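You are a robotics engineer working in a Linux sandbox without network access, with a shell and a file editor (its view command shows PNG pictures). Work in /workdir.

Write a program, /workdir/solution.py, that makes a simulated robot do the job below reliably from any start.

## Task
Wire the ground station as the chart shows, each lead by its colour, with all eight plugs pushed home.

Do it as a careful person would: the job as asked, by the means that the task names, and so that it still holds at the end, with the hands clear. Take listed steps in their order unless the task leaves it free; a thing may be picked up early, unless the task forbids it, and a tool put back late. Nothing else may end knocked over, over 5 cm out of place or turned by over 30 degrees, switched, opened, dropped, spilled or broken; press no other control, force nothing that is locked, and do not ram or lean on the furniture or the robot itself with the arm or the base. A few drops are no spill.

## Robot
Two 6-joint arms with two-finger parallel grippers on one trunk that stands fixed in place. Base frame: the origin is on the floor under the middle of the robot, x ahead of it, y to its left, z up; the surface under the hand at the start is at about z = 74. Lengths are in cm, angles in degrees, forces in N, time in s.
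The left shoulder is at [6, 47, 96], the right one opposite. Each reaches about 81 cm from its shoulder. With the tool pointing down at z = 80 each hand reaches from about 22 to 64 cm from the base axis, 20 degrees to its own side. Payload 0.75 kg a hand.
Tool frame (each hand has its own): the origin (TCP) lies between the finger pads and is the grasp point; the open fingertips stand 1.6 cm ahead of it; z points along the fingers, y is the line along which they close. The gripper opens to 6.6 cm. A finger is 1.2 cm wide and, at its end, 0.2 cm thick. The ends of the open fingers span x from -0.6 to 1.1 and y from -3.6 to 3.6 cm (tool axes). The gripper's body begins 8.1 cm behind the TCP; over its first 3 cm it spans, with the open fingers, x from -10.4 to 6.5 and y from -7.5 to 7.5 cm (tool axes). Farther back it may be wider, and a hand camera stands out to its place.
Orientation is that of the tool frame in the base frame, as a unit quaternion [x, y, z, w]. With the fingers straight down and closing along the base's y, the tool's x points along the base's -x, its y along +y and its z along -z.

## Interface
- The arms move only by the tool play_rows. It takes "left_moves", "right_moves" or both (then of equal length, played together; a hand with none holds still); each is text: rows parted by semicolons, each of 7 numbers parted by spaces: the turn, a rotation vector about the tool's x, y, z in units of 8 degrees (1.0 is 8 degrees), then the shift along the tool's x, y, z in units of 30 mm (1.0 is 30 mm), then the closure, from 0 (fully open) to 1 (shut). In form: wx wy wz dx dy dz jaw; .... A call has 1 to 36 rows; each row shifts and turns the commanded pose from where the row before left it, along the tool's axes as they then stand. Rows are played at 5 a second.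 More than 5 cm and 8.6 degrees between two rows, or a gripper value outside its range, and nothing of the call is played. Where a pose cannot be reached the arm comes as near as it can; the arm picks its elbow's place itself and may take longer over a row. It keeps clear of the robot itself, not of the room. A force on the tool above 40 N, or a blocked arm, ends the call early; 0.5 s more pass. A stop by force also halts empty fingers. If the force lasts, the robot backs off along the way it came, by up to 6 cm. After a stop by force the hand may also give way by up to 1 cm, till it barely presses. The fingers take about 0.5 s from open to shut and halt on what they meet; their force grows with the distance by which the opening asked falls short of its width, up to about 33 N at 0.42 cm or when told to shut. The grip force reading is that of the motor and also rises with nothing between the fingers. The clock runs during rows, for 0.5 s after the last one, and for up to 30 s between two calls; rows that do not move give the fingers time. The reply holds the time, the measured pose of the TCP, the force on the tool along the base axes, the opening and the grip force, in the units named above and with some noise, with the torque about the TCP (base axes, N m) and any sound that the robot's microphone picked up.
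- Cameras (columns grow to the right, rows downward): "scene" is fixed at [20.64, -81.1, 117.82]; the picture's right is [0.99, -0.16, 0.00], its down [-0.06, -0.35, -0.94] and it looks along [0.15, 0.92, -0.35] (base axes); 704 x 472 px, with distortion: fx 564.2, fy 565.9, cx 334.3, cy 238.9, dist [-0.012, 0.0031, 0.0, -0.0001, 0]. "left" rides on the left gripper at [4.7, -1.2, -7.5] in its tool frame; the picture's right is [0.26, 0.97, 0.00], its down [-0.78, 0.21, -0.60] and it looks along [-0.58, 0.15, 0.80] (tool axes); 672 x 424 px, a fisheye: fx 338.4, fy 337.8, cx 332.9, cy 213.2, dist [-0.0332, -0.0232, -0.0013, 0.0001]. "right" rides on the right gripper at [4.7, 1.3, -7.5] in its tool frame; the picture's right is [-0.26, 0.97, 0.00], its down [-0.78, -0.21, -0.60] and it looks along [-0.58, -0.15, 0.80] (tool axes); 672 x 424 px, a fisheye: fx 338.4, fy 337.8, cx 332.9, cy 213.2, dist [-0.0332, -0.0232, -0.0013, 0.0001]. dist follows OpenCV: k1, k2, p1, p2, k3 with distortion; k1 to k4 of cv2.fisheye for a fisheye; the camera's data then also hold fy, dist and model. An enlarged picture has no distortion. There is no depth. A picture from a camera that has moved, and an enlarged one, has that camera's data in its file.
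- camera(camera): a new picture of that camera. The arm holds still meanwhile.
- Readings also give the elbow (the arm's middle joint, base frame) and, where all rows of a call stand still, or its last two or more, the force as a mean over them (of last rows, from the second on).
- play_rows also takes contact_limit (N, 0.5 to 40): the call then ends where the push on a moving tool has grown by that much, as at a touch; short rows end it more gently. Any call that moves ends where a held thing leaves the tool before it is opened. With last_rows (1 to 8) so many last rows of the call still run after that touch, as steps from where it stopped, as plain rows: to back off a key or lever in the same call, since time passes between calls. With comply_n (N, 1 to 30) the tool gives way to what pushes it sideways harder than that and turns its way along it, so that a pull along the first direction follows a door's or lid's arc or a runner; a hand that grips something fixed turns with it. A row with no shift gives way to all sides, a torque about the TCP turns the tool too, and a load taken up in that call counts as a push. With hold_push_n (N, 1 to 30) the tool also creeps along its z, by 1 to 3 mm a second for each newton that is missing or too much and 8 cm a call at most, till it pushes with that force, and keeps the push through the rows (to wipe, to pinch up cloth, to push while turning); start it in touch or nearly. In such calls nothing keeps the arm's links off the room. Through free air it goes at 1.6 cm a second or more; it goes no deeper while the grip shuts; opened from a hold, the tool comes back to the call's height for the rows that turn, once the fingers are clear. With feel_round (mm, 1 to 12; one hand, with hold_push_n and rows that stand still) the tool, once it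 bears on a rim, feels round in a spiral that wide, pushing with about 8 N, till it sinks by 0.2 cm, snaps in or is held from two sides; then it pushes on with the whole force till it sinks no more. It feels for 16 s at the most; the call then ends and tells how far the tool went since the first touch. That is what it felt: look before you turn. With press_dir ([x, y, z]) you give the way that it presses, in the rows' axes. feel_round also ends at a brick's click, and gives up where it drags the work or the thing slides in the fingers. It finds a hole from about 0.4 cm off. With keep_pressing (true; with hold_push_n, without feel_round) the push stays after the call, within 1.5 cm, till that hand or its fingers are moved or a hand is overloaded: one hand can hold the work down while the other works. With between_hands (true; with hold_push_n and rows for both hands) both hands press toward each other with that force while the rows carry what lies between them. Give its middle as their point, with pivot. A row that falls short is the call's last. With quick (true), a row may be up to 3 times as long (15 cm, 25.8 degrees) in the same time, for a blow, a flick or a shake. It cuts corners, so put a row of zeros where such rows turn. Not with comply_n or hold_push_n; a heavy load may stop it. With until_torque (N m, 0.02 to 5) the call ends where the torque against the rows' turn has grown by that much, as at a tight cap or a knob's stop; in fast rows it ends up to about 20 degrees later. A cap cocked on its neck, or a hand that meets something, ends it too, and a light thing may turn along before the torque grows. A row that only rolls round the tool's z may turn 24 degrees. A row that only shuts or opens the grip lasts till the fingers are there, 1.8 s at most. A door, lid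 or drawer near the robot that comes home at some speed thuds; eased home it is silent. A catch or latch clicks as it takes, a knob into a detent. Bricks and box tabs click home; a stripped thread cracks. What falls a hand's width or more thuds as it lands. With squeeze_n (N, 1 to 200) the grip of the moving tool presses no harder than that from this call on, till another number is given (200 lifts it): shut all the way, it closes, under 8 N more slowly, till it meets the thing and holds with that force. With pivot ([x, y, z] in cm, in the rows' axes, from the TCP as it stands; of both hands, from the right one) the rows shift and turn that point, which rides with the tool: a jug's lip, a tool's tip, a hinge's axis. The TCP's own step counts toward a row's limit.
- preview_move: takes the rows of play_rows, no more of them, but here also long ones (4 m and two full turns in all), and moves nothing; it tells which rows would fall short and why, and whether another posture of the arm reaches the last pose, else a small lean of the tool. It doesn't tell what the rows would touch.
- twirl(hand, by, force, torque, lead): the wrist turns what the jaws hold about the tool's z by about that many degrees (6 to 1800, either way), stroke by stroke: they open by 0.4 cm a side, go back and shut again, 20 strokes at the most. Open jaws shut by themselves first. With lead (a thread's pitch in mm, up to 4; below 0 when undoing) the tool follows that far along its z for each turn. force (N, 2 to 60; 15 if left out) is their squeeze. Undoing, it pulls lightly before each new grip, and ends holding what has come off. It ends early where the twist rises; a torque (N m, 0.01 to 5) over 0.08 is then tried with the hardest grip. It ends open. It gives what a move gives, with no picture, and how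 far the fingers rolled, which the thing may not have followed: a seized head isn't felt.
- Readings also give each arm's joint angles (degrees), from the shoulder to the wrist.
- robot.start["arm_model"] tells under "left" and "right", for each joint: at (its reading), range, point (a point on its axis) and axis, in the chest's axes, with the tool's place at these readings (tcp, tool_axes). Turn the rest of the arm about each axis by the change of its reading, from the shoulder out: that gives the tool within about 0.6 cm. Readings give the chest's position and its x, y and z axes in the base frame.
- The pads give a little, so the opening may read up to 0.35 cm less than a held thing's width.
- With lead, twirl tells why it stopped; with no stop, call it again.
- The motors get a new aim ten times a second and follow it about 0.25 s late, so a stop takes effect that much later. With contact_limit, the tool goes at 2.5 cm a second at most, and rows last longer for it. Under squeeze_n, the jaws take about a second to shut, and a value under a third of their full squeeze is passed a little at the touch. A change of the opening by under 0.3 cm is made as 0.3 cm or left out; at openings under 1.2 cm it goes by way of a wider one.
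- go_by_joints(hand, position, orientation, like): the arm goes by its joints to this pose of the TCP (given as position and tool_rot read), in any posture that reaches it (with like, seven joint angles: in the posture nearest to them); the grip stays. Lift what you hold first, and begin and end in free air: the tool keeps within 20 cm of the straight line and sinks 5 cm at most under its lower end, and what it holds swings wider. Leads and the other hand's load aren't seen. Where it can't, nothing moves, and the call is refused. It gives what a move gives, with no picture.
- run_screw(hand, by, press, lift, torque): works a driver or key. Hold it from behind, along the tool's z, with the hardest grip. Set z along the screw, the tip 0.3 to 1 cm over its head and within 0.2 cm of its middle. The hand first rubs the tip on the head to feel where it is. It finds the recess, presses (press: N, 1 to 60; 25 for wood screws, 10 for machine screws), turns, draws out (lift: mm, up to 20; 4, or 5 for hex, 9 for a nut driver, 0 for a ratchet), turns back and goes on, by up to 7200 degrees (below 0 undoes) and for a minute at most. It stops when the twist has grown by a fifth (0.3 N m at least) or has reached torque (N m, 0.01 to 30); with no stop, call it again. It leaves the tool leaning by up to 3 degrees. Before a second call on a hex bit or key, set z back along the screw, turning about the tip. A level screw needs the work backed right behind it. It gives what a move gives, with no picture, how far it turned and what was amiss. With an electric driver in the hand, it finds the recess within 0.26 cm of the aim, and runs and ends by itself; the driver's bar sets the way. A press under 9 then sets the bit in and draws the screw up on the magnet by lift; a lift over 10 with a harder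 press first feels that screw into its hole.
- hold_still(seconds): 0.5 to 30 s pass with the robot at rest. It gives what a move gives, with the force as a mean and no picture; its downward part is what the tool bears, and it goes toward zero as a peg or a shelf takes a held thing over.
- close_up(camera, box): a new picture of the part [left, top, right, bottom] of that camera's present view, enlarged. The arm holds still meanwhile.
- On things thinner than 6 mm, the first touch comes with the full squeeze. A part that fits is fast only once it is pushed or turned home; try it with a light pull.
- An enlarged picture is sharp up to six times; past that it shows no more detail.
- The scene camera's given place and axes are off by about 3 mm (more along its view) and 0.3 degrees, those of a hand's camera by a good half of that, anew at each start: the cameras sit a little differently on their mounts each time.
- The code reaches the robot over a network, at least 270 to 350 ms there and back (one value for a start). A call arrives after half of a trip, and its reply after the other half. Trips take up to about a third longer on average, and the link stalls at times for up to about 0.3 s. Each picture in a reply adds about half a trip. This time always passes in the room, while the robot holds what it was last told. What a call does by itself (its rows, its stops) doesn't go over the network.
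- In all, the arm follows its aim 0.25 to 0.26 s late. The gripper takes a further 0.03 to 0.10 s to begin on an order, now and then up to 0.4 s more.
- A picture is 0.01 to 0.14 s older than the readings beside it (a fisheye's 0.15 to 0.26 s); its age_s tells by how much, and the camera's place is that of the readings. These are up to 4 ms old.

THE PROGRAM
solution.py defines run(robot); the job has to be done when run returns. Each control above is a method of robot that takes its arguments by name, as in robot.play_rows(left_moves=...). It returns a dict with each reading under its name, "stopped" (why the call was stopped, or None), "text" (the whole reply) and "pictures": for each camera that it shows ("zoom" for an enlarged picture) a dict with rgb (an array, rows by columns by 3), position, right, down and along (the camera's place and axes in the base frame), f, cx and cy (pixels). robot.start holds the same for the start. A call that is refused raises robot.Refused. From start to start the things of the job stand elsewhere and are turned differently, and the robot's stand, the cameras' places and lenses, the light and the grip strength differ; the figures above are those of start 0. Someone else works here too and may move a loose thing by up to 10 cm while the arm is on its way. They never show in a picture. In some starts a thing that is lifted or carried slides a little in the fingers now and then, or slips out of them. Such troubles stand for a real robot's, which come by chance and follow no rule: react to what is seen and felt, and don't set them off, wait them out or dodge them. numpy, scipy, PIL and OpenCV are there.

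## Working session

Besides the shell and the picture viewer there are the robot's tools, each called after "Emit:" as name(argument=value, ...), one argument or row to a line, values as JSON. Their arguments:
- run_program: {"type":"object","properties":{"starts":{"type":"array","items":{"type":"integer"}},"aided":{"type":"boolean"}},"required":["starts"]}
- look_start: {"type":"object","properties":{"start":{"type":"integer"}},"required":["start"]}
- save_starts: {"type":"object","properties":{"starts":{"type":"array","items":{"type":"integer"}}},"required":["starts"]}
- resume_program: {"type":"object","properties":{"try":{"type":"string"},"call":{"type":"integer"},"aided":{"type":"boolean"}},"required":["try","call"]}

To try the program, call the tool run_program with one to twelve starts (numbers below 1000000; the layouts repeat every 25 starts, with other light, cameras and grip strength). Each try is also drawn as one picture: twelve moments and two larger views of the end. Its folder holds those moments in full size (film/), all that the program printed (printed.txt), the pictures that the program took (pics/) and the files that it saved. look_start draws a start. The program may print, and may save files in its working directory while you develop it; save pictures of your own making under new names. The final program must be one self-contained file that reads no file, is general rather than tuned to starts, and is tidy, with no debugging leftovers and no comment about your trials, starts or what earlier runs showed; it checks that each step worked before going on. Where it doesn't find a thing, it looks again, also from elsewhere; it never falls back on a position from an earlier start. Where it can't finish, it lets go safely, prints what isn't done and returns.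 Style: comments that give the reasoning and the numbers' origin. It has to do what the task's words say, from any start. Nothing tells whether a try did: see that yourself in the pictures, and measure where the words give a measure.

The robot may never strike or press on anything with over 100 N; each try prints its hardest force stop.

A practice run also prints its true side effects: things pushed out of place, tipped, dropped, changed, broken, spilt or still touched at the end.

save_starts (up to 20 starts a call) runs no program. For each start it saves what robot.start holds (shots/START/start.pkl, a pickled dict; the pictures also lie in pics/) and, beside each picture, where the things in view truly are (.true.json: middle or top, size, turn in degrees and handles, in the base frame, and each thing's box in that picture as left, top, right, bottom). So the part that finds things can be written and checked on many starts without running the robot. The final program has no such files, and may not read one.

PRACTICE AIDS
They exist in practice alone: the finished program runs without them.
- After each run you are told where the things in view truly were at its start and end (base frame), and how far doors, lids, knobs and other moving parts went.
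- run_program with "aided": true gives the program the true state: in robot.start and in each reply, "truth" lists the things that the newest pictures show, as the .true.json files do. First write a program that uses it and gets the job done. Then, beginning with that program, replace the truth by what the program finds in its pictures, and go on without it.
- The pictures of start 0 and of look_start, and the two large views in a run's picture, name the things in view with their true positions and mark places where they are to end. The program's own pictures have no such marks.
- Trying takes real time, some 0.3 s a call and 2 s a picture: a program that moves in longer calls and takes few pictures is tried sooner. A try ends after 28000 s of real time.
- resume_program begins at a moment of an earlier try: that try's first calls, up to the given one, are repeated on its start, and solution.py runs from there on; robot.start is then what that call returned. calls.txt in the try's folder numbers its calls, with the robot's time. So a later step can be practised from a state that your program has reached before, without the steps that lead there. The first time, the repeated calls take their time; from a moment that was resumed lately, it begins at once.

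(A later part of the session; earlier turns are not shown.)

```bash
cd /workdir; ls; ls dev; wc -l dev/part1.py dev/part2.py; cat dev/part1.py
```

```text
dev
pics
runs
shots
solution.py
start0
L.sh
__pycache__
carve.py
carve2.py
col.py
core.py
dbg.py
fake.py
fing.pkl
kin.py
lg.sh
lib0.py
mock.py
ov.py
part1.py
part1_v2.py
part1_v3.py
part1_v4.py
part1_v5.py
part1_v6.py
part2.py
part2_v1.py
part2_v2.py
part2_v3.py
part2_v4.py
part2_v5.py
part2_v6.py
pick.py
plugposes.pkl
re_cords.py
re_roll.py
re_tau.py
sfm.py
sfm2.py
sfm3.py
stations.pkl
story.sh
t_ba.py
t_bad.py
t_blk.py
t_blk2.py
t_cal.py
t_cord.py
t_cover.py
t_find.py
t_fing.py
t_hand.py
t_info.py
t_joint.py
t_joint2.py
t_k.py
t_kal.py
t_miss.py
t_over.py
t_plan.py
t_plug.py
t_plug2.py
t_rim.py
t_scene.py
t_show.py
t_snag.py
t_st2.py
t_station.py
t_txt.py
tl.py
tools.py
tp.py
view.py
vis.py
wire.py
  699 dev/part1.py
  736 dev/part2.py
 1435 total
from collections import Counter, namedtuple
from contextlib import suppress
from functools import cache
from itertools import combinations, product

import cv2
import numpy as np
from scipy.ndimage import gaussian_filter1d, maximum_filter
from scipy.spatial.transform import Rotation

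# ---------------------------------------------------------------- the things
TABLE_Z = 74.0
SOCKET_Z = 4.41
SOCKETS = {"POWER OUT A": 21.7, "POWER OUT B": 16.87, "RECEIVER DC IN": 9.5, "RECEIVER AV OUT": 4.63,
           "MONITOR DC IN": -3.38, "MONITOR AV IN": -9.36, "RECORDER AV IN": -16.93, "RECORDER AV OUT": -21.7}
RING = 0.895
BOARD_X, BOARD_Y, BOARD_Z = (-0.4, 9.2), (-26.15, 26.85), 1.0
BOX_DEPTH = 8.0
BOXES = [("blue", 14.04, 24.38, 8.0), ("dark", 1.94, 12.18, 7.4), ("dark", -12.65, 0.08, 7.5), ("red", -24.2, -14.3, 7.4)]

BODY_LONG, BODY_WIDE, BODY_ROUND = 1.3, 0.7, 0.22
BOOT, BOOT_WIDE, BOOT_NARROW, CORD = 1.01, 0.465, 0.30, 0.21
Pin = namedtuple("Pin", "length radius")
PINS = {"black": Pin(1.0, 0.275), "red": Pin(1.0, 0.275), "yellow": Pin(1.4, 0.16), "white": Pin(1.4, 0.16)}

FINGER = np.array([[0.95, 0, 1.65], [-0.2, 0, 1.65], [-3.4, 1.0, -4.7], [-1.8, 0.9, -6.9], [-5.1, 6.0, -7.1], [2.2, 3.8, -4.7],
                   [2.5, 3.0, -5.0], [-3.6, 1.6, -3.4], [0.6, 2.8, -9.0]])


# ---------------------------------------------------------------- frames
def frame(turn=np.eye(3), shift=(0, 0, 0)):
    pose = np.eye(4)
    pose[:3, :3], pose[:3, 3] = turn, shift
    return pose


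def turned(axes, degrees):
    return Rotation.from_euler(axes, degrees, degrees=True).as_matrix()


def place(pose, points):
    return np.asarray(points, float) @ pose[:3, :3].T + pose[:3, 3]


def inverse(pose):
    return frame(pose[:3, :3].T, -pose[:3, :3].T @ pose[:3, 3])


def rotation(degrees):
    return cv2.Rodrigues(np.radians(np.asarray(degrees, float)))[0]


def nudged(pose, twist, pivot=np.zeros(3)):
    """The pose moved by a twist (a shift, then a rotation vector) in its own axes; the turn is about the pivot."""
    turn = rotation(twist[3:])
    return pose @ frame(turn, pivot - turn @ pivot + twist[:3])


def twisted(pose, twist):
    """The pose moved by a twist in the axes that it is given in."""
    return frame(rotation(twist[3:]) @ pose[:3, :3], pose[:3, 3] + twist[:3])


def twist_between(a, b):
    return np.concatenate([b[:3, 3] - a[:3, 3], Rotation.from_matrix(b[:3, :3] @ a[:3, :3].T).as_rotvec(degrees=True)])


def spread(*deviations):
    return np.diag(np.square(deviations, dtype=float))


def turn_between(a, b):
    """The rotation vector in degrees that takes pose a's axes to pose b's, in a's axes."""
    return Rotation.from_matrix(a[:3, :3].T @ b[:3, :3]).as_rotvec(degrees=True)


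def heading(pose):
    return np.degrees(np.arctan2(pose[1, 0], pose[0, 0]))


def apart(a, b):
    return np.linalg.norm(a[:3, 3] - b[:3, 3])


def pose_of_camera(picture):
    return frame(Rotation.from_matrix(np.array([picture[axis] for axis in ("right", "down", "along")]).T).as_matrix(), picture["position"])


def unit(v):
    return v / np.maximum(np.linalg.norm(v, axis=-1, keepdims=True), 1e-9)


def grid(*axes):
    return np.stack(np.meshgrid(*axes, indexing="ij"), -1).reshape(-1, len(axes)).astype(float)


def hull_of(points):
    """Indices of those points (camera frame) that make up their convex outline as the camera sees it."""
    return cv2.convexHull((points[:, :2] / points[:, 2:]).astype(np.float32), returnPoints=False)[:, 0]


def covered(points, body, margin=0.0):
    """Which points (camera frame) line up with a convex body, grown by a margin in radians."""
    corners = body[hull_of(body)]
    corners = corners[:, :2] / corners[:, 2:]
    sides = unit(np.roll(corners, -1, 0) - corners)
    inward = np.stack([-sides[:, 1], sides[:, 0]], 1)
    flat = points[..., :2] / np.maximum(points[..., 2:], 1e-3)
    return (flat @ inward.T - (corners * inward).sum(1)).min(-1) > -margin


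# ---------------------------------------------------------------- pictures
TABLE_RGB = np.array([95.0, 150.0, 138.0])


def ramp(value, none, full):
    return np.clip((value - none) / (full - none), 0, 1)


def likeness(rgb, colour):
    """How much each balanced pixel looks like a colour, from 0 to 1."""
    r, g, b = rgb[..., 0] + 1, rgb[..., 1] + 1, rgb[..., 2] + 1
    green, warm = (g - r) / (g + r), (g - b) / (g + b)
    if colour == "green":
        return ramp(green, 0.09, 0.15) * ramp(warm, -0.12, -0.06) * ramp(g, 45, 70)
    if colour == "red":
        return ramp(green, -0.2, -0.38) * ramp(r, 45, 75)
    if colour == "yellow":
        return ramp(warm, 0.25, 0.42) * ramp(green, -0.3, -0.2) * ramp(r, 50, 80)
    if colour == "white":
        return ramp(np.abs(green), 0.14, 0.07) * ramp(np.abs(warm), 0.15, 0.08) * ramp(g, 75, 110)
    if colour == "blue":
        return ramp((b - r) / (b + r), 0.3, 0.45) * ramp(warm, -0.1, -0.2)
    if colour == "wood":
        return ramp(warm, 0.05, 0.12) * ramp(warm, 0.45, 0.35) * ramp(green, 0.06, 0.0) * ramp(green, -0.25, -0.17)
    dark = ramp(np.maximum(np.maximum(r, g), b), 125, 90)
    if colour == "dark":
        return dark * ramp(green, -0.3, -0.15) * ramp(warm, -0.25, -0.15)
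    return dark * ramp(green, -0.3, -0.15) * ramp(warm, -0.25, -0.15) * np.maximum(ramp(green, 0.19, 0.11), ramp(g, 65, 45))


class View:
    """One picture, with the convex bodies that block its sight. All points are in the camera's frame."""

    def __init__(self, picture, blockers=()):
        rgb = picture["rgb"].astype(np.float32)
        some = rgb[::4, ::4].reshape(-1, 3)
        table = some[(some[:, 1] > 1.3 * some[:, 0]) & (some[:, 1] > some[:, 2]) & (some[:, 1] > 70)]
        if len(table) > 0.02 * len(some):
            rgb *= (TABLE_RGB / np.median(table, 0)).astype(np.float32)
        self.rgb = cv2.GaussianBlur(rgb, (0, 0), 0.6)
        self.f = picture["f"]
        self.focal = np.array([self.f, picture.get("fy", self.f)])
        self.centre = np.array([picture["cx"], picture["cy"]])
        self.fisheye = picture["dist"] if picture.get("model") == "fisheye" else None
        # What reaches behind the lens is out of the picture; pressed forward, it leaves the outline in view as it is.
        self.blockers = [np.maximum(body, [-np.inf, -np.inf, 0.1]) for body in blockers if body[:, 2].max() > 1]

    def pixels(self, points):
        if self.fisheye is None:
            flat = points[..., :2] / np.maximum(points[..., 2:], 1e-3)
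        else:
            aside = np.maximum(np.linalg.norm(points[..., :2], axis=-1, keepdims=True), 1e-9)
            angle = np.minimum(np.arctan2(aside, points[..., 2:]), 1.3)
            flat = points[..., :2] / aside * angle * np.polyval([*self.fisheye[::-1], 1], angle ** 2)
        return flat * self.focal + self.centre

    def shows(self, points, margin=0.015):
        """Which points lie in the picture and not behind a blocker."""
        px = self.pixels(points)
        rows, columns = self.rgb.shape[:2]
        seen = (px > 2).all(-1) & (px < [columns - 3, rows - 3]).all(-1) & (points[..., 2] > 1)
        if self.fisheye is not None:
            seen &= np.linalg.norm(px - self.centre, axis=-1) < 0.48 * columns
        if margin is not None:
            for body in self.blockers:
                seen &= ~covered(points, body, margin)
        return seen

    def sample(self, px, image=None):
        image = self.rgb if image is None else image
        flat = px.reshape(-1, 2).astype(np.float32)
        padded = np.resize(flat, (-(-len(flat) // 1024), 1024, 2))
        values = cv2.remap(image, padded, None, cv2.INTER_LINEAR, borderMode=cv2.BORDER_REPLICATE)
        return values.reshape(-1, *image.shape[2:])[:len(flat)].reshape(*px.shape[:-1], *image.shape[2:])


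# ---------------------------------------------------------------- fitting outlines
Edge = namedtuple("Edge", "points along outward response weight")
Fit = namedtuple("Fit", "pose step doubt shares")


def slope(profile):
    return gaussian_filter1d(profile, 1.0, axis=1, order=1, mode="nearest")


def drop_in(*mix):
    """Response to an edge across which this mix of red, green and blue falls."""
    return lambda profile: -slope(profile @ unit(np.array(mix, float)))


def any_change(profile):
    return np.linalg.norm(slope(profile), axis=-1)


def light_line(profile):
    return -2 * gaussian_filter1d(profile.mean(-1), 1.5, axis=1, order=2, mode="nearest")


def leaving(colour):
    """Response to any change of colour that has the given colour on its inner side."""
    def response(profile):
        like = likeness(profile, colour)
        inner = np.pad(like, ((0, 0), (3, 0)), "edge")[:, :-3]
        outer = np.pad(like, ((0, 0), (0, 3)), "edge")[:, 3:]
        # A black plug may stand before a case that is nearly as dark.
        return any_change(profile) * inner * (1 - (0.5 if colour == "black" else 0.8) * outer)
    return response


def line(a, b, outward, response, weight=1.0, spacing=0.5):
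    a, b = np.array(a, float), np.array(b, float)
    points = np.linspace(a, b, max(2, int(np.linalg.norm(b - a) / spacing)))
    return Edge(points, np.tile(unit(b - a), (len(points), 1)), np.tile(outward, (len(points), 1)), response, weight)


def circle(centre, radius, response, weight=1.0, count=40):
    angle = np.arange(count) * 2 * np.pi / count
    outward = np.stack([0 * angle, np.cos(angle), np.sin(angle)], 1)
    return Edge(centre + radius * outward, np.cross([1, 0, 0], outward), outward, response, weight)


def find_edge(view, pose, edge, reach, margin):
    """Look across an edge, up to reach (cm) either way. Gives the model points in view, where the picture has
    each, the direction looked along, the pixels to a cm there and how clear the find is (0 to 1)."""
    points = place(pose, edge.points)
    seen = view.shows(points, margin)
    points, turn = points[seen], pose[:3, :3].T
    if not len(points):
        return None
    px = view.pixels(points)
    along = unit(view.pixels(points + 0.01 * edge.along[seen] @ turn) - px)
    normal = along[:, ::-1] * [1, -1]
    normal *= np.sign(((view.pixels(points + 0.01 * edge.outward[seen] @ turn) - px) * normal).sum(1))[:, None]
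    scale = view.f / np.linalg.norm(points, axis=1)
    stride = np.maximum(reach * scale / 12, 0.6)
    steps = np.arange(-14, 15)
    across = px[:, None] + (stride[:, None] * steps)[..., None] * normal[:, None]
    side = (along * np.maximum(stride, 1)[:, None])[:, None]
    response = edge.response(sum(view.sample(across + k * side) for k in (-1, 0, 1)) / 3)
    # Of two like edges the nearer one is meant.
    nearness = np.exp(-0.5 * (steps * (stride / (reach * scale))[:, None]) ** 2)
    best = np.clip((response * nearness)[:, 2:-2].argmax(1) + 2, 2, len(steps) - 3)
    rows = np.arange(len(best))
    best = best + np.stack([response[rows, best + k] for k in (-1, 0, 1)]).argmax(0) - 1
    before, peak, after = (response[rows, best + k] for k in (-1, 0, 1))
    between = np.clip(0.5 * (before - after) / np.minimum(before - 2 * peak + after, -1e-6), -1, 1)
    found = px + normal * ((steps[best] + between) * stride)[:, None]
    return edge.points[seen], found, normal, scale, ramp(peak, 1.5, 5.0)


def fit_outline(view, prior, outline, doubt, reaches, pivot=np.zeros(3), start=None, margin=0.015):
    """Move a model (pose: model to camera) till its outline lies on the picture's edges. outline(pose) gives
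    named edges; doubt is the covariance of the twist about the pivot by which the prior is off. Gives the
    pose and, for each edge, how many of its points are in view and how many of those found their match."""
    step = np.zeros(6) if start is None else np.array(start, float)
    stiffness = np.linalg.inv(doubt)
    for reach in reaches:
        pose = nudged(prior, step, pivot)
        edges = outline(pose)
        finds = {name: find_edge(view, pose, edge, reach, margin) for name, edge in edges.items()}
        finds = {name: find for name, find in finds.items() if find}
        if not finds:
            return Fit(prior, np.zeros(6), doubt, {})
        points, found, normal, scale, clear = (np.concatenate(part) for part in zip(*finds.values()))
        names = np.concatenate([[name] * len(find[0]) for name, find in finds.items()])
        weight = clear * np.concatenate([[4 * edges[name].weight / max(len(find[0]), 20)] * len(find[0]) for name, find in finds.items()])
        noise = np.maximum(reach * scale / 5, 0.6)

        def misfit(trial):
            return ((view.pixels(place(nudged(prior, trial, pivot), points)) - found) * normal).sum(1) / noise

        for softness in (4.0, 2.0, 1.0, 1.0):
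            miss = misfit(step)
            jacobian = np.stack([(misfit(step + 0.01 * axis) - miss) / 0.01 for axis in np.eye(6)], 1)
            trust = (weight / (1 + (miss / softness) ** 2) ** 2)[:, None] * jacobian
            step = step - np.linalg.solve(trust.T @ jacobian + stiffness, trust.T @ miss + stiffness @ step)
        matched = (np.abs(misfit(step)) < 2) & (clear > 0.3)
        shares = {name: (int(matched[names == name].sum()), int((names == name).sum())) for name in finds}
        fit_outline.last = (found, matched, clear, view.pixels(place(nudged(prior, step, pivot), points)), names, step)
    return Fit(nudged(prior, step, pivot), step, np.linalg.inv(trust.T @ jacobian + stiffness), shares)


def matched(fit, *prefixes):
    """How many points of the edges whose names begin so were matched, and which share of those in view that is."""
    counts = [count for name, count in fit.shares.items() if name.startswith(prefixes or "")]
    good, seen = np.sum(counts + [(0, 0)], 0)
    return good, good / max(seen, 1)


# ---------------------------------------------------------------- the station
def socket_centre(name):
    return np.array([0.0, SOCKETS[name], SOCKET_Z])


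def socket_outline(name, enlarged):
    """A socket's printed ring and, for an enlarged picture, the light rim of its hole, which stands out a little."""
    centre = socket_centre(name)
    rim = centre - [0.035, 0, 0]
    if "AV" in name:
        edges = {"ring": circle(centre, RING, drop_in(0.3, 1, -1), 2.0)}
        small = {"rim": circle(rim, 0.298, drop_in(-0.5, -0.3, 1), count=24), "hole": circle(rim, 0.225, drop_in(-1, -1, 0), count=24)}
< truncated lines 393-514 >
...CELL = 0.1

    def __init__(self, view, camera, low, high):
        self.low, self.eye = np.array(low, float), camera[:3, 3]
        xs, ys = (np.arange(a, b, self.CELL) for a, b in zip(low, high))
        points = grid(xs, ys, [BODY_WIDE]).reshape(len(xs), len(ys), 3)
        local = place(inverse(camera), points)
        self.rgb = view.sample(view.pixels(local))
        self.seen = view.shows(local) & ((points[..., 0] < -0.2) | (np.abs(points[..., 1]) > BOARD_Y[1]))
        self.seen &= np.linalg.norm(local, axis=-1) < 2.2 * self.eye[2]

    def cells(self, points):
        """Row and column at which the picture has these points."""
        flat = self.eye[:2] + (points[..., :2] - self.eye[:2]) * (self.eye[2] - BODY_WIDE) / (self.eye[2] - points[..., 2:])
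        return (flat - self.low) / self.CELL

    def stencil(self, parts, pose, corner, size):
        """Weights that sum to 1 over the plug and to -0.5 over each of three zones round it, which must lack its
        colour: beside the body, ahead of it and beside the boot. The last two tell a plug from a line of tape."""
        masks = {}
        for name, cloud in parts.items():
            masks[name] = np.zeros((size, size), np.uint8)
            hull = cv2.convexHull((self.cells(place(pose, cloud)) - corner)[:, ::-1].astype(np.float32))
            cv2.fillConvexPoly(masks[name], np.round(hull * 16).astype(np.int32), 1, shift=4)
        plug = masks["body"] | masks["boot"] | masks["cord"]
        inside = cv2.erode(plug, None) * (2.0 - masks["body"])
        bare = cv2.dilate(plug | masks["pin"], None) == 0
        zones = (bare & (masks[name] > 0) for name in ("beside", "ahead", "behind"))
        return (inside / inside.sum() - sum(0.5 * zone / max(zone.sum(), 1) for zone in zones)).astype(np.float32)

    def plugs(self, colour):
        """The plugs of a colour as (score, pose), best first. A plug is a patch wider than any cord."""
        like = likeness(self.rgb, colour).astype(np.float32)
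        width = cv2.distanceTransform(((like > 0.4) & self.seen).astype(np.uint8), cv2.DIST_L2, 5) * self.CELL
        width = cv2.GaussianBlur(width, (0, 0), 2)
        peaks = np.argwhere((width == maximum_filter(width, 21)) & (width > 0.36) & (width < 1.3))
        reach, play = 45, 10
        like = np.pad(np.where(self.seen, like, np.float32(0.3)), reach + play, constant_values=0.3)
        parts = {name: cloud[::5] for name, cloud in plug_parts(colour).items()}
        parts.update(beside=grid([-1.3, 1.3], [-1.3, 1.3], [-0.7, 0.7]), ahead=grid([1.3, 2.6], [-0.7, 0.7], [-0.7, 0.7]),
                     behind=grid([-3.5, -1.3], [-0.8, 0.8], [-0.3, 0.3]))
        finds = []
        for peak in peaks[np.argsort(np.abs(width[tuple(peaks.T)] - 0.7))][:40]:
            patch = like[peak[0]:, peak[1]:][:2 * (reach + play) + 1, :2 * (reach + play) + 1]

            def best_at(yaw):
                pose = lying(*(self.low + peak * self.CELL), yaw)
                scores = cv2.matchTemplate(patch, self.stencil(parts, pose, peak - reach, 2 * reach + 1), cv2.TM_CCORR)
                shift = (np.array(np.unravel_index(scores.argmax(), scores.shape)) - play) * self.CELL
                return float(scores.max()), lying(*(pose[:2, 3] + shift), yaw)

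            score, pose = max(map(best_at, range(-180, 180, 15)), key=lambda find: find[0])
            if score > 0.4:
                finds.append(max(map(best_at, heading(pose) + np.arange(-9, 10, 3)), key=lambda find: find[0]))
        kept = []
        for score, pose in sorted(finds, key=lambda find: -find[0]):
            if all(apart(pose, other) > 1.3 for _, other in kept):
                kept.append((score, pose))
        return kept


# ---------------------------------------------------------------- an arm
class Failed(Exception):
    """A step did not work; the hand may still hold a plug."""


def rows_between(a, b, closure, step):
    """Rows for a straight move, each no longer than step (cm) and turning no more than 3 degrees for each of its cm."""
    turn, shift = turn_between(a, b), a[:3, :3].T @ (b[:3, 3] - a[:3, 3])
    count = int(np.ceil(max(np.linalg.norm(shift) / step, np.linalg.norm(turn) / (3 * step), 1)))
    return [[*turn / count / 8, *rotation(turn * k / count).T @ shift / count / 3, closure] for k in range(count)]


def turning(axes, points, at):
    """As columns, the twist of the point at for a degree's turn about each axis through its point."""
    return np.hstack([np.radians(np.cross(axes, at - points)), axes]).T


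class Arm:
    """One arm, moved in the station's frame. Its readings are put right by what its camera sees of the station."""
    JOINTS = [0, 1, 3, 4, 5, 6]
    LAG = np.array([0.25, 0.7, 0.4])
    STIFFNESS = np.radians([80, 220, 240, 40, 85, 30])
    FOREARM, HAND, REACH = 30.3, 20.0, 59.3
    FAULTS = spread(*[2] * 6, 0.6, 0.6, 0.3, 1, 1, 0.5, *[0.16] * 3, *[0.2] * 3)
    DRIFT = spread(*[0.05] * 6, *[0] * 6, *[0.015] * 3, *[0.04] * 3)

    def __init__(self, robot, side, station):
        self.robot, self.side, self.sign = robot, side, 1 if side == "left" else -1
        self.base = inverse(station)
        self.model = {key: np.array(value) for key, value in robot.start["arm_model"][side].items()}
        self.chest = self.base @ frame(np.array(robot.start["chest axes"]).T, robot.start["chest position"])
        self.shoulder = place(self.chest, self.model["point"][1])
        self.sounds = Counter()
        self.note(robot.start)
        self.mount = inverse(self.read) @ self.base @ pose_of_camera(robot.start["pictures"][side])
        self.lens = View(robot.start["pictures"][side], self.fingers(6.6))
        self.command, self.lag, self.closure = self.read, np.zeros(3), 0.0
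        self.faults, self.doubt, self.oriented, self.middle = np.zeros(18), self.FAULTS, False, 0.0

    def note(self, reply):
        self.reply = reply
        self.read = self.base @ frame(Rotation.from_quat(reply[f"{self.side}_tool_rot"]).as_matrix(), reply[f"{self.side}_position"])
        self.joints = np.array(reply[f"{self.side}_joint angles"], float)
        self.opening = reply[f"{self.side}_width"]
        self.force = self.base[:3, :3] @ reply[f"{self.side}_ft_force"]
        self.sounds.update(sound for sound in ("snap", "pop") if sound in (reply.get("heard") or ""))

    def forward(self, joints):
        """The tool's pose as it would be read at these joint angles, and its twist for a degree of each joint."""
        chain, axes, points = self.chest, [], []
        for k in self.JOINTS:
            axis, point = self.model["axis"][k], self.model["point"][k]
            axes.append(chain[:3, :3] @ axis)
            points.append(place(chain, point))
            chain = nudged(chain, [0, 0, 0, *unit(axis) * (joints[k] - self.model["at"][k])], point)
        tool = chain @ frame(self.model["tool_axes"].T, self.model["tcp"])
        return tool, turning(np.array(axes), np.array(points), tool[:3, 3])

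    def solve(self, aim, joints):
        """The joint angles next to the given ones that bring the reading nearest to aim."""
        joints, weights = joints.copy(), np.array([1, 1, 1, 0.35, 0.35, 0.35])
        for _ in range(40):
            tool, twists = self.forward(joints)
            miss, twists = weights * twist_between(tool, aim), weights[:, None] * twists
            if np.linalg.norm(miss) < 0.05:
                break
            change = twists.T @ np.linalg.solve(twists @ twists.T + 2e-4 * np.eye(6), miss)
            joints[self.JOINTS] += change * min(1, 20 / np.abs(change).max())
            joints = np.clip(joints, *self.model["range"].T)
        return joints

    def effects(self, joints):
        """As columns, the tool's twist for a unit of each fault."""
        tool, twists = self.forward(joints)
        axes, tcp = tool[:3, :3], tool[:3, 3]
        return np.hstack([twists, np.eye(6, 3), turning(np.eye(3), np.zeros(3), tcp),
                          np.eye(6, 3) @ axes, turning(axes.T, (tool @ self.mount)[:3, 3], tcp)])

    @property
    def error(self):
        return self.effects(self.joints) @ self.faults

    @property
    def pose(self):
        return twisted(self.read, self.error)

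    @property
    def camera(self):
        return self.pose @ self.mount

    @property
    def pose_doubt(self):
        effects = self.effects(self.joints)
        return effects @ self.doubt @ effects.T

    def learn(self, fit):
        """Take in a fit of the station that was made with pose_doubt about the TCP: the station's step is minus the hand's."""
        gain = self.doubt @ self.effects(self.joints).T @ np.linalg.inv(self.pose_doubt)
        self.faults, self.doubt = self.faults - gain @ fit.step, self.doubt - gain @ (self.pose_doubt - fit.doubt) @ gain.T
        self.oriented = True

    def swing(self, pose):
        """The hand's heading, counted within the one turn that its last joint covers."""
        middle = -45 * self.sign
        return (np.degrees(np.arctan2(-pose[0, 1], pose[1, 1])) - middle + 180) % 360 - 180 + middle

    def spare_reach(self, pose):
        return self.REACH - np.linalg.norm(place(pose, [0, 0, -self.HAND]) - self.shoulder)

    def wrist_bend(self, pose):
        """By how many degrees the hand points below the forearm. At none the wrist must whirl over."""
        to_wrist = place(pose, [0, 0, -self.HAND]) - self.shoulder
        distance = np.linalg.norm(to_wrist)
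        slope = np.arccos(min(1, distance / 2 / self.FOREARM)) - np.arcsin(to_wrist[2] / distance)
        below = np.array([*-np.sin(slope) * unit(to_wrist[:2]), -np.cos(slope)])
        return np.degrees(np.arcsin(below @ pose[:3, 2]))

    def play(self, rows):
        for first in range(0, len(rows), 36):
            text = ";".join(" ".join(f"{value:.5f}" for value in row) for row in rows[first:first + 36])
            self.note(self.robot.play_rows(**{f"{self.side}_moves": text}))
            if self.reply["stopped"]:
                self.command, self.lag = self.read, np.zeros(3)
                raise Failed(self.reply["stopped"])

    def still(self, count):
        return [[0, 0, 0, 0, 0, 0, self.closure]] * count

    def rows_to(self, command, step):
        rows, self.command = rows_between(self.command, command, self.closure, step), command
        return rows

    def move(self, *goals, step=2.0, opening=None, free=True):
        """Take the tool through the goals. Each big joint trails its command by its friction, so the command leads it
        by that much in the way it is to go."""
        if opening is not None:
            self.closure = 1 - opening / 6.6
        swing = self.swing(goals[0]) - self.swing(self.read)
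        if abs(swing) > 120:
            # The shortest turn might be the wrong way round.
            goals = (frame(turned("z", swing / 2) @ self.read[:3, :3], (self.read[:3, 3] + goals[0][:3, 3]) / 2), *goals)
        rows, at, joints = [], self.read, self.joints
        for goal in goals:
            before, joints = joints, self.solve(twisted(goal, -self.error), joints)
            aim = twisted(goal, -self.effects(joints) @ self.faults)
            twists = self.forward(joints)[1]
            travel = np.linalg.lstsq(twists, twist_between(at, aim), rcond=None)[0][:3]
            self.lag = np.where(np.abs(travel) > 0.08, self.LAG * np.sign(travel), self.lag)
            rows += self.rows_to(twisted(at, self.forward(before)[1][:, :3] @ self.lag), 2.0)
            rows += self.rows_to(twisted(aim, twists[:, :3] @ self.lag), step)
            at = aim
        self.play(rows + self.still(1))
        if free:
            # The command can't be read back; where a joint has just run freely, it is known to lie one lag ahead.
            twists = self.forward(self.joints)[1]
            reckoned = np.linalg.lstsq(twists, twist_between(self.read, self.command), rcond=None)[0][:3]
            self.lag = np.where(np.abs(travel) > 0.25, self.lag, np.clip(reckoned, -self.LAG, self.LAG))
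            self.command = twisted(self.read, twists[:, :3] @ self.lag)

    def creep(self, twist):
        """A small step on, the way the joints already run: they then follow it one to one."""
        before = self.read
        self.play(self.rows_to(twisted(self.command, twist), 0.25) + self.still(1))
        if twist_between(before, self.read)[0] > twist[0] / 2:
            self.command = twisted(self.read, self.forward(self.joints)[1][:, :3] @ self.lag)

    def press(self, goal, force, way=1):
        """Command the pose from which the soft joints, giving way to this force, come to rest at the goal
        as they run forward (way 1) or backward (-1) along x."""
        tool, twists = self.forward(self.joints)
        travel = np.linalg.lstsq(twists, [way, 0, 0, 0, 0, 0], rcond=None)[0][:3]
        self.lag, aims = self.LAG * np.clip(travel / 0.3, -1, 1), self.joints.copy()
        aims[self.JOINTS] += np.degrees(force @ twists[:3]) / 100 / self.STIFFNESS + [*self.lag, 0, 0, 0]
        self.play(self.rows_to(twisted(twisted(goal, -self.error), twist_between(tool, self.forward(aims)[0])), 0.5) + self.still(2))

    def set_opening(self, opening):
        self.closure = 1 - opening / 6.6
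        self.play(self.still(5))

    def unwind(self):
        """Where the wrist has whirled over, take the arm back to the posture that it began in."""
        if abs(self.joints[4]) > 100:
            home = self.robot.start
            note("UNWIND")
            with suppress(self.robot.Refused):
                self.note(self.robot.go_by_joints(hand=self.side, position=list(home[f"{self.side}_position"]),
                                                  orientation=list(home[f"{self.side}_tool_rot"]), like=list(home[f"{self.side}_joint angles"])))
                self.command, self.lag = self.read, np.zeros(3)

    def fingers(self, opening):
        """Both fingers as convex bodies in the camera's frame."""
        return [place(inverse(self.mount), (FINGER + [0, opening / 2, 0]) * [1, side, 1]) for side in (1, -1)]

    def look(self, blockers=(), close_on=None):
        """A view from the hand's camera; with close_on (points in the station's frame), enlarged round them."""
        self.doubt = self.doubt + self.DRIFT
        to_camera = inverse(self.camera)
        blockers = self.fingers(self.opening) + [place(to_camera, body) for body in blockers]
        if close_on is None:
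            return View(self.robot.camera(camera=self.side)["pictures"][self.side], blockers)
        px, size = self.lens.pixels(place(to_camera, close_on)), np.array(self.lens.rgb.shape[1::-1])
        half = np.clip(np.ptp(px, axis=0).max() / 2 + 15, 56, 150)
        middle = np.clip((px.min(0) + px.max(0)) / 2, half, size - half)
        box = [int(value) for value in (*(middle - half), *(middle + half))]
        return View(self.robot.close_up(camera=self.side, box=box)["pictures"]["zoom"], blockers)
```

```bash
cd /workdir; sed -n 270,425p dev/part1.py
```

```text
        edges = outline(pose)
        finds = {name: find_edge(view, pose, edge, reach, margin) for name, edge in edges.items()}
        finds = {name: find for name, find in finds.items() if find}
        if not finds:
            return Fit(prior, np.zeros(6), doubt, {})
        points, found, normal, scale, clear = (np.concatenate(part) for part in zip(*finds.values()))
        names = np.concatenate([[name] * len(find[0]) for name, find in finds.items()])
        weight = clear * np.concatenate([[4 * edges[name].weight / max(len(find[0]), 20)] * len(find[0]) for name, find in finds.items()])
        noise = np.maximum(reach * scale / 5, 0.6)

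        def misfit(trial):
            return ((view.pixels(place(nudged(prior, trial, pivot), points)) - found) * normal).sum(1) / noise

        for softness in (4.0, 2.0, 1.0, 1.0):
            miss = misfit(step)
            jacobian = np.stack([(misfit(step + 0.01 * axis) - miss) / 0.01 for axis in np.eye(6)], 1)
            trust = (weight / (1 + (miss / softness) ** 2) ** 2)[:, None] * jacobian
            step = step - np.linalg.solve(trust.T @ jacobian + stiffness, trust.T @ miss + stiffness @ step)
        matched = (np.abs(misfit(step)) < 2) & (clear > 0.3)
        shares = {name: (int(matched[names == name].sum()), int((names == name).sum())) for name in finds}
        fit_outline.last = (found, matched, clear, view.pixels(place(nudged(prior, step, pivot), points)), names, step)
    return Fit(nudged(prior, step, pivot), step, np.linalg.inv(trust.T @ jacobian + stiffness), shares)


def matched(fit, *prefixes):
    """How many points of the edges whose names begin so were matched, and which share of those in view that is."""
    counts = [count for name, count in fit.shares.items() if name.startswith(prefixes or "")]
    good, seen = np.sum(counts + [(0, 0)], 0)
    return good, good / max(seen, 1)


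# ---------------------------------------------------------------- the station
def socket_centre(name):
    return np.array([0.0, SOCKETS[name], SOCKET_Z])


def socket_outline(name, enlarged):
    """A socket's printed ring and, for an enlarged picture, the light rim of its hole, which stands out a little."""
    centre = socket_centre(name)
    rim = centre - [0.035, 0, 0]
    if "AV" in name:
        edges = {"ring": circle(centre, RING, drop_in(0.3, 1, -1), 2.0)}
        small = {"rim": circle(rim, 0.298, drop_in(-0.5, -0.3, 1), count=24), "hole": circle(rim, 0.225, drop_in(-1, -1, 0), count=24)}
    else:
        # The receiver's black ring hardly shows on its black case.
        edges = {} if "RECEIVER" in name else {"ring": circle(centre, RING, drop_in(0, -0.5, -1), 2.0)}
        small = {"rim": circle(rim, 0.358, light_line, 2.0)}
    return {f"{part} {name}": edge for part, edge in {**edges, **(small if enlarged else {})}.items()}


def station_outline(free_sockets):
    front, (right, left) = BOARD_X[0], BOARD_Y
    wood = drop_in(1, -0.5, -0.5)
    edges = {"board front": line([front, right, 0], [front, left, 0], [-1, 0, -1], wood),
             "board left": line([0, left, BOARD_Z], [4, left, BOARD_Z], [0, 1, 0], wood, 0.5),
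             "board right": line([0, right, BOARD_Z], [4, right, BOARD_Z], [0, -1, 0], wood, 0.5)}
    for index, (_, low, high, _) in enumerate(BOXES):
        edges[f"box {index}"] = line([0.21, low + 0.5, BOARD_Z], [0.21, high - 0.5, BOARD_Z], [-1, 0, -1], drop_in(0, -1, 0), 0.5)
    for name in free_sockets:
        edges.update(socket_outline(name, False))
    return edges


def station_patches():
    """Points on the station's coloured parts, as (colour, points); each patch counts the same."""
    patches = []
    for colour, low, high, top in BOXES:
        across = np.linspace(low + 0.5, high - 0.5, 4)
        patches.append((colour, np.vstack([grid([0.0], across, [BOARD_Z + 0.5, top - 0.3]), grid([0.6, BOX_DEPTH - 0.6], across, [top])])))
    along = np.linspace(BOARD_Y[0] + 0.5, BOARD_Y[1] - 0.5, 14)
    patches.append(("wood", np.vstack([grid([BOARD_X[0]], along, [BOARD_Z]), grid([0, 2], [BOARD_Y[0] + 0.8, BOARD_Y[1] - 0.8], [BOARD_Z])])))
    patches.append(("green", np.vstack([grid([BOARD_X[0] - 0.7], along, [0]), grid([0, 2], [BOARD_Y[0] - 1, BOARD_Y[1] + 1], [0])])))
    patches.append(("yellow", np.array([socket_centre(name) + [0, dy, 0] for name in SOCKETS if "AV" in name for dy in (-0.5, 0.5)])))
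    return patches


def station_scorer(view, blur):
    patches = station_patches()
    maps = {colour: cv2.GaussianBlur(likeness(view.rgb, colour).astype(np.float32), (0, 0), blur) for colour, _ in patches}

    def score(poses):
        total = 0
        for colour, points in patches:
            seen = np.einsum("hij,nj->hni", poses[:, :3, :3], points) + poses[:, None, :3, 3]
            total = total + np.where(view.shows(seen), view.sample(view.pixels(seen), maps[colour]), 0.3).mean(1)
        return total / len(patches)
    return score


def climb(score, prior, doubt, pivot=np.zeros(3), rounds=8):
    """The twist from the prior that scores best, by drawing ever closer round the best ones so far."""
    random, root = np.random.default_rng(0), np.linalg.cholesky(doubt)
    middle, width = np.zeros(6), np.ones(6)
    for _ in range(rounds):
        draws = middle + width * random.normal(size=(120, 6))
        scores = score(np.array([nudged(prior, root @ draw, pivot) for draw in draws])) - 0.004 * (draws ** 2).sum(1)
        best = draws[np.argsort(-scores)[:12]]
        middle, width = best.mean(0), 0.4 * width + 0.6 * best.std(0)
    return root @ middle


def search_station(view, camera):
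    """The station's rough pose on the table, from the colours of its parts."""
    trials = np.array([frame(turned("z", yaw), [x, y, TABLE_Z])
                       for x, y, yaw in grid(np.arange(40, 68, 1.5), np.arange(-30, 30, 1.5), np.arange(-30, 31, 5))])
    return trials[station_scorer(view, 5)(inverse(camera) @ trials).argmax()]


def fit_station(view, prior, doubt, pivot):
    """The station's pose in the camera's frame: the best of a near search, a wide one and one led by the colours."""
    edges, fits = station_outline(SOCKETS), []
    for reaches, by_colours in (((0.4, 0.25), False), ((1.2, 0.9, 0.7, 0.5, 0.3), False), ((0.7, 0.5, 0.3), True)):
        start = climb(station_scorer(view, 2.5), prior, doubt, pivot) if by_colours else None
        fits.append(fit_outline(view, prior, lambda _: edges, doubt, (*reaches, 0.2, 0.15), pivot, start))
        if matched(fits[-1])[1] > 0.85:
            break
    return max(fits, key=lambda fit: matched(fit)[0])


# ---------------------------------------------------------------- the plugs
def disc(x, radius):
    angle = np.radians(np.arange(0, 360, 15))
    return np.stack([np.full_like(angle, x), radius * np.cos(angle), radius * np.sin(angle)], 1)


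@cache
def plug_parts(colour):
    """Body, boot, pin and the cord's beginning as convex clouds; x runs toward the pin from the body's middle."""
    ball = np.vstack([disc(np.sin(a), np.cos(a)) for a in np.radians(np.arange(-90, 91, 15))])
    corners = grid(*[[BODY_ROUND - half, half - BODY_ROUND] for half in (BODY_LONG, BODY_WIDE, BODY_WIDE)])
    tip, radius, tail = BODY_LONG + PINS[colour].length, PINS[colour].radius, -BODY_LONG - BOOT
    return {"body": (corners[:, None] + BODY_ROUND * ball).reshape(-1, 3),
            "boot": np.vstack([disc(-BODY_LONG, BOOT_WIDE), disc(tail, BOOT_NARROW)]),
            "pin": np.vstack([disc(BODY_LONG, radius), disc(tip - 0.12, radius), disc(tip, radius - 0.08)]),
            "cord": np.vstack([disc(tail, CORD), disc(tail - 1.2, CORD + 0.05)])}


def plug_outline(colour):
    parts = plug_parts(colour)

    def outline(pose):
        seen = {name: place(pose, cloud) for name, cloud in parts.items()}
        edges = {}
        for name, response, weight in (("body", leaving(colour), 4.0), ("boot", leaving(colour), 1.0), ("pin", any_change, 0.5)):
            corners = parts[name][hull_of(seen[name])]
            sides = np.roll(corners, -1, 0) - corners
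            marks = np.concatenate([[0], np.cumsum(np.linalg.norm(sides, axis=1))])
            at = np.arange(0, marks[-1], 0.08)
            side = np.searchsorted(marks, at, "right") - 1
            along = unit(sides[side])
            points = corners[side] + along * (at - marks[side])[:, None]
            bare = ~np.any([covered(place(pose, points), seen[other], 0.004) for other in parts if other != name], 0)
            if bare.any():
                edges[name] = Edge(points[bare], along[bare], points[bare] - corners.mean(0), response, weight)
        return edges
    return outline
```

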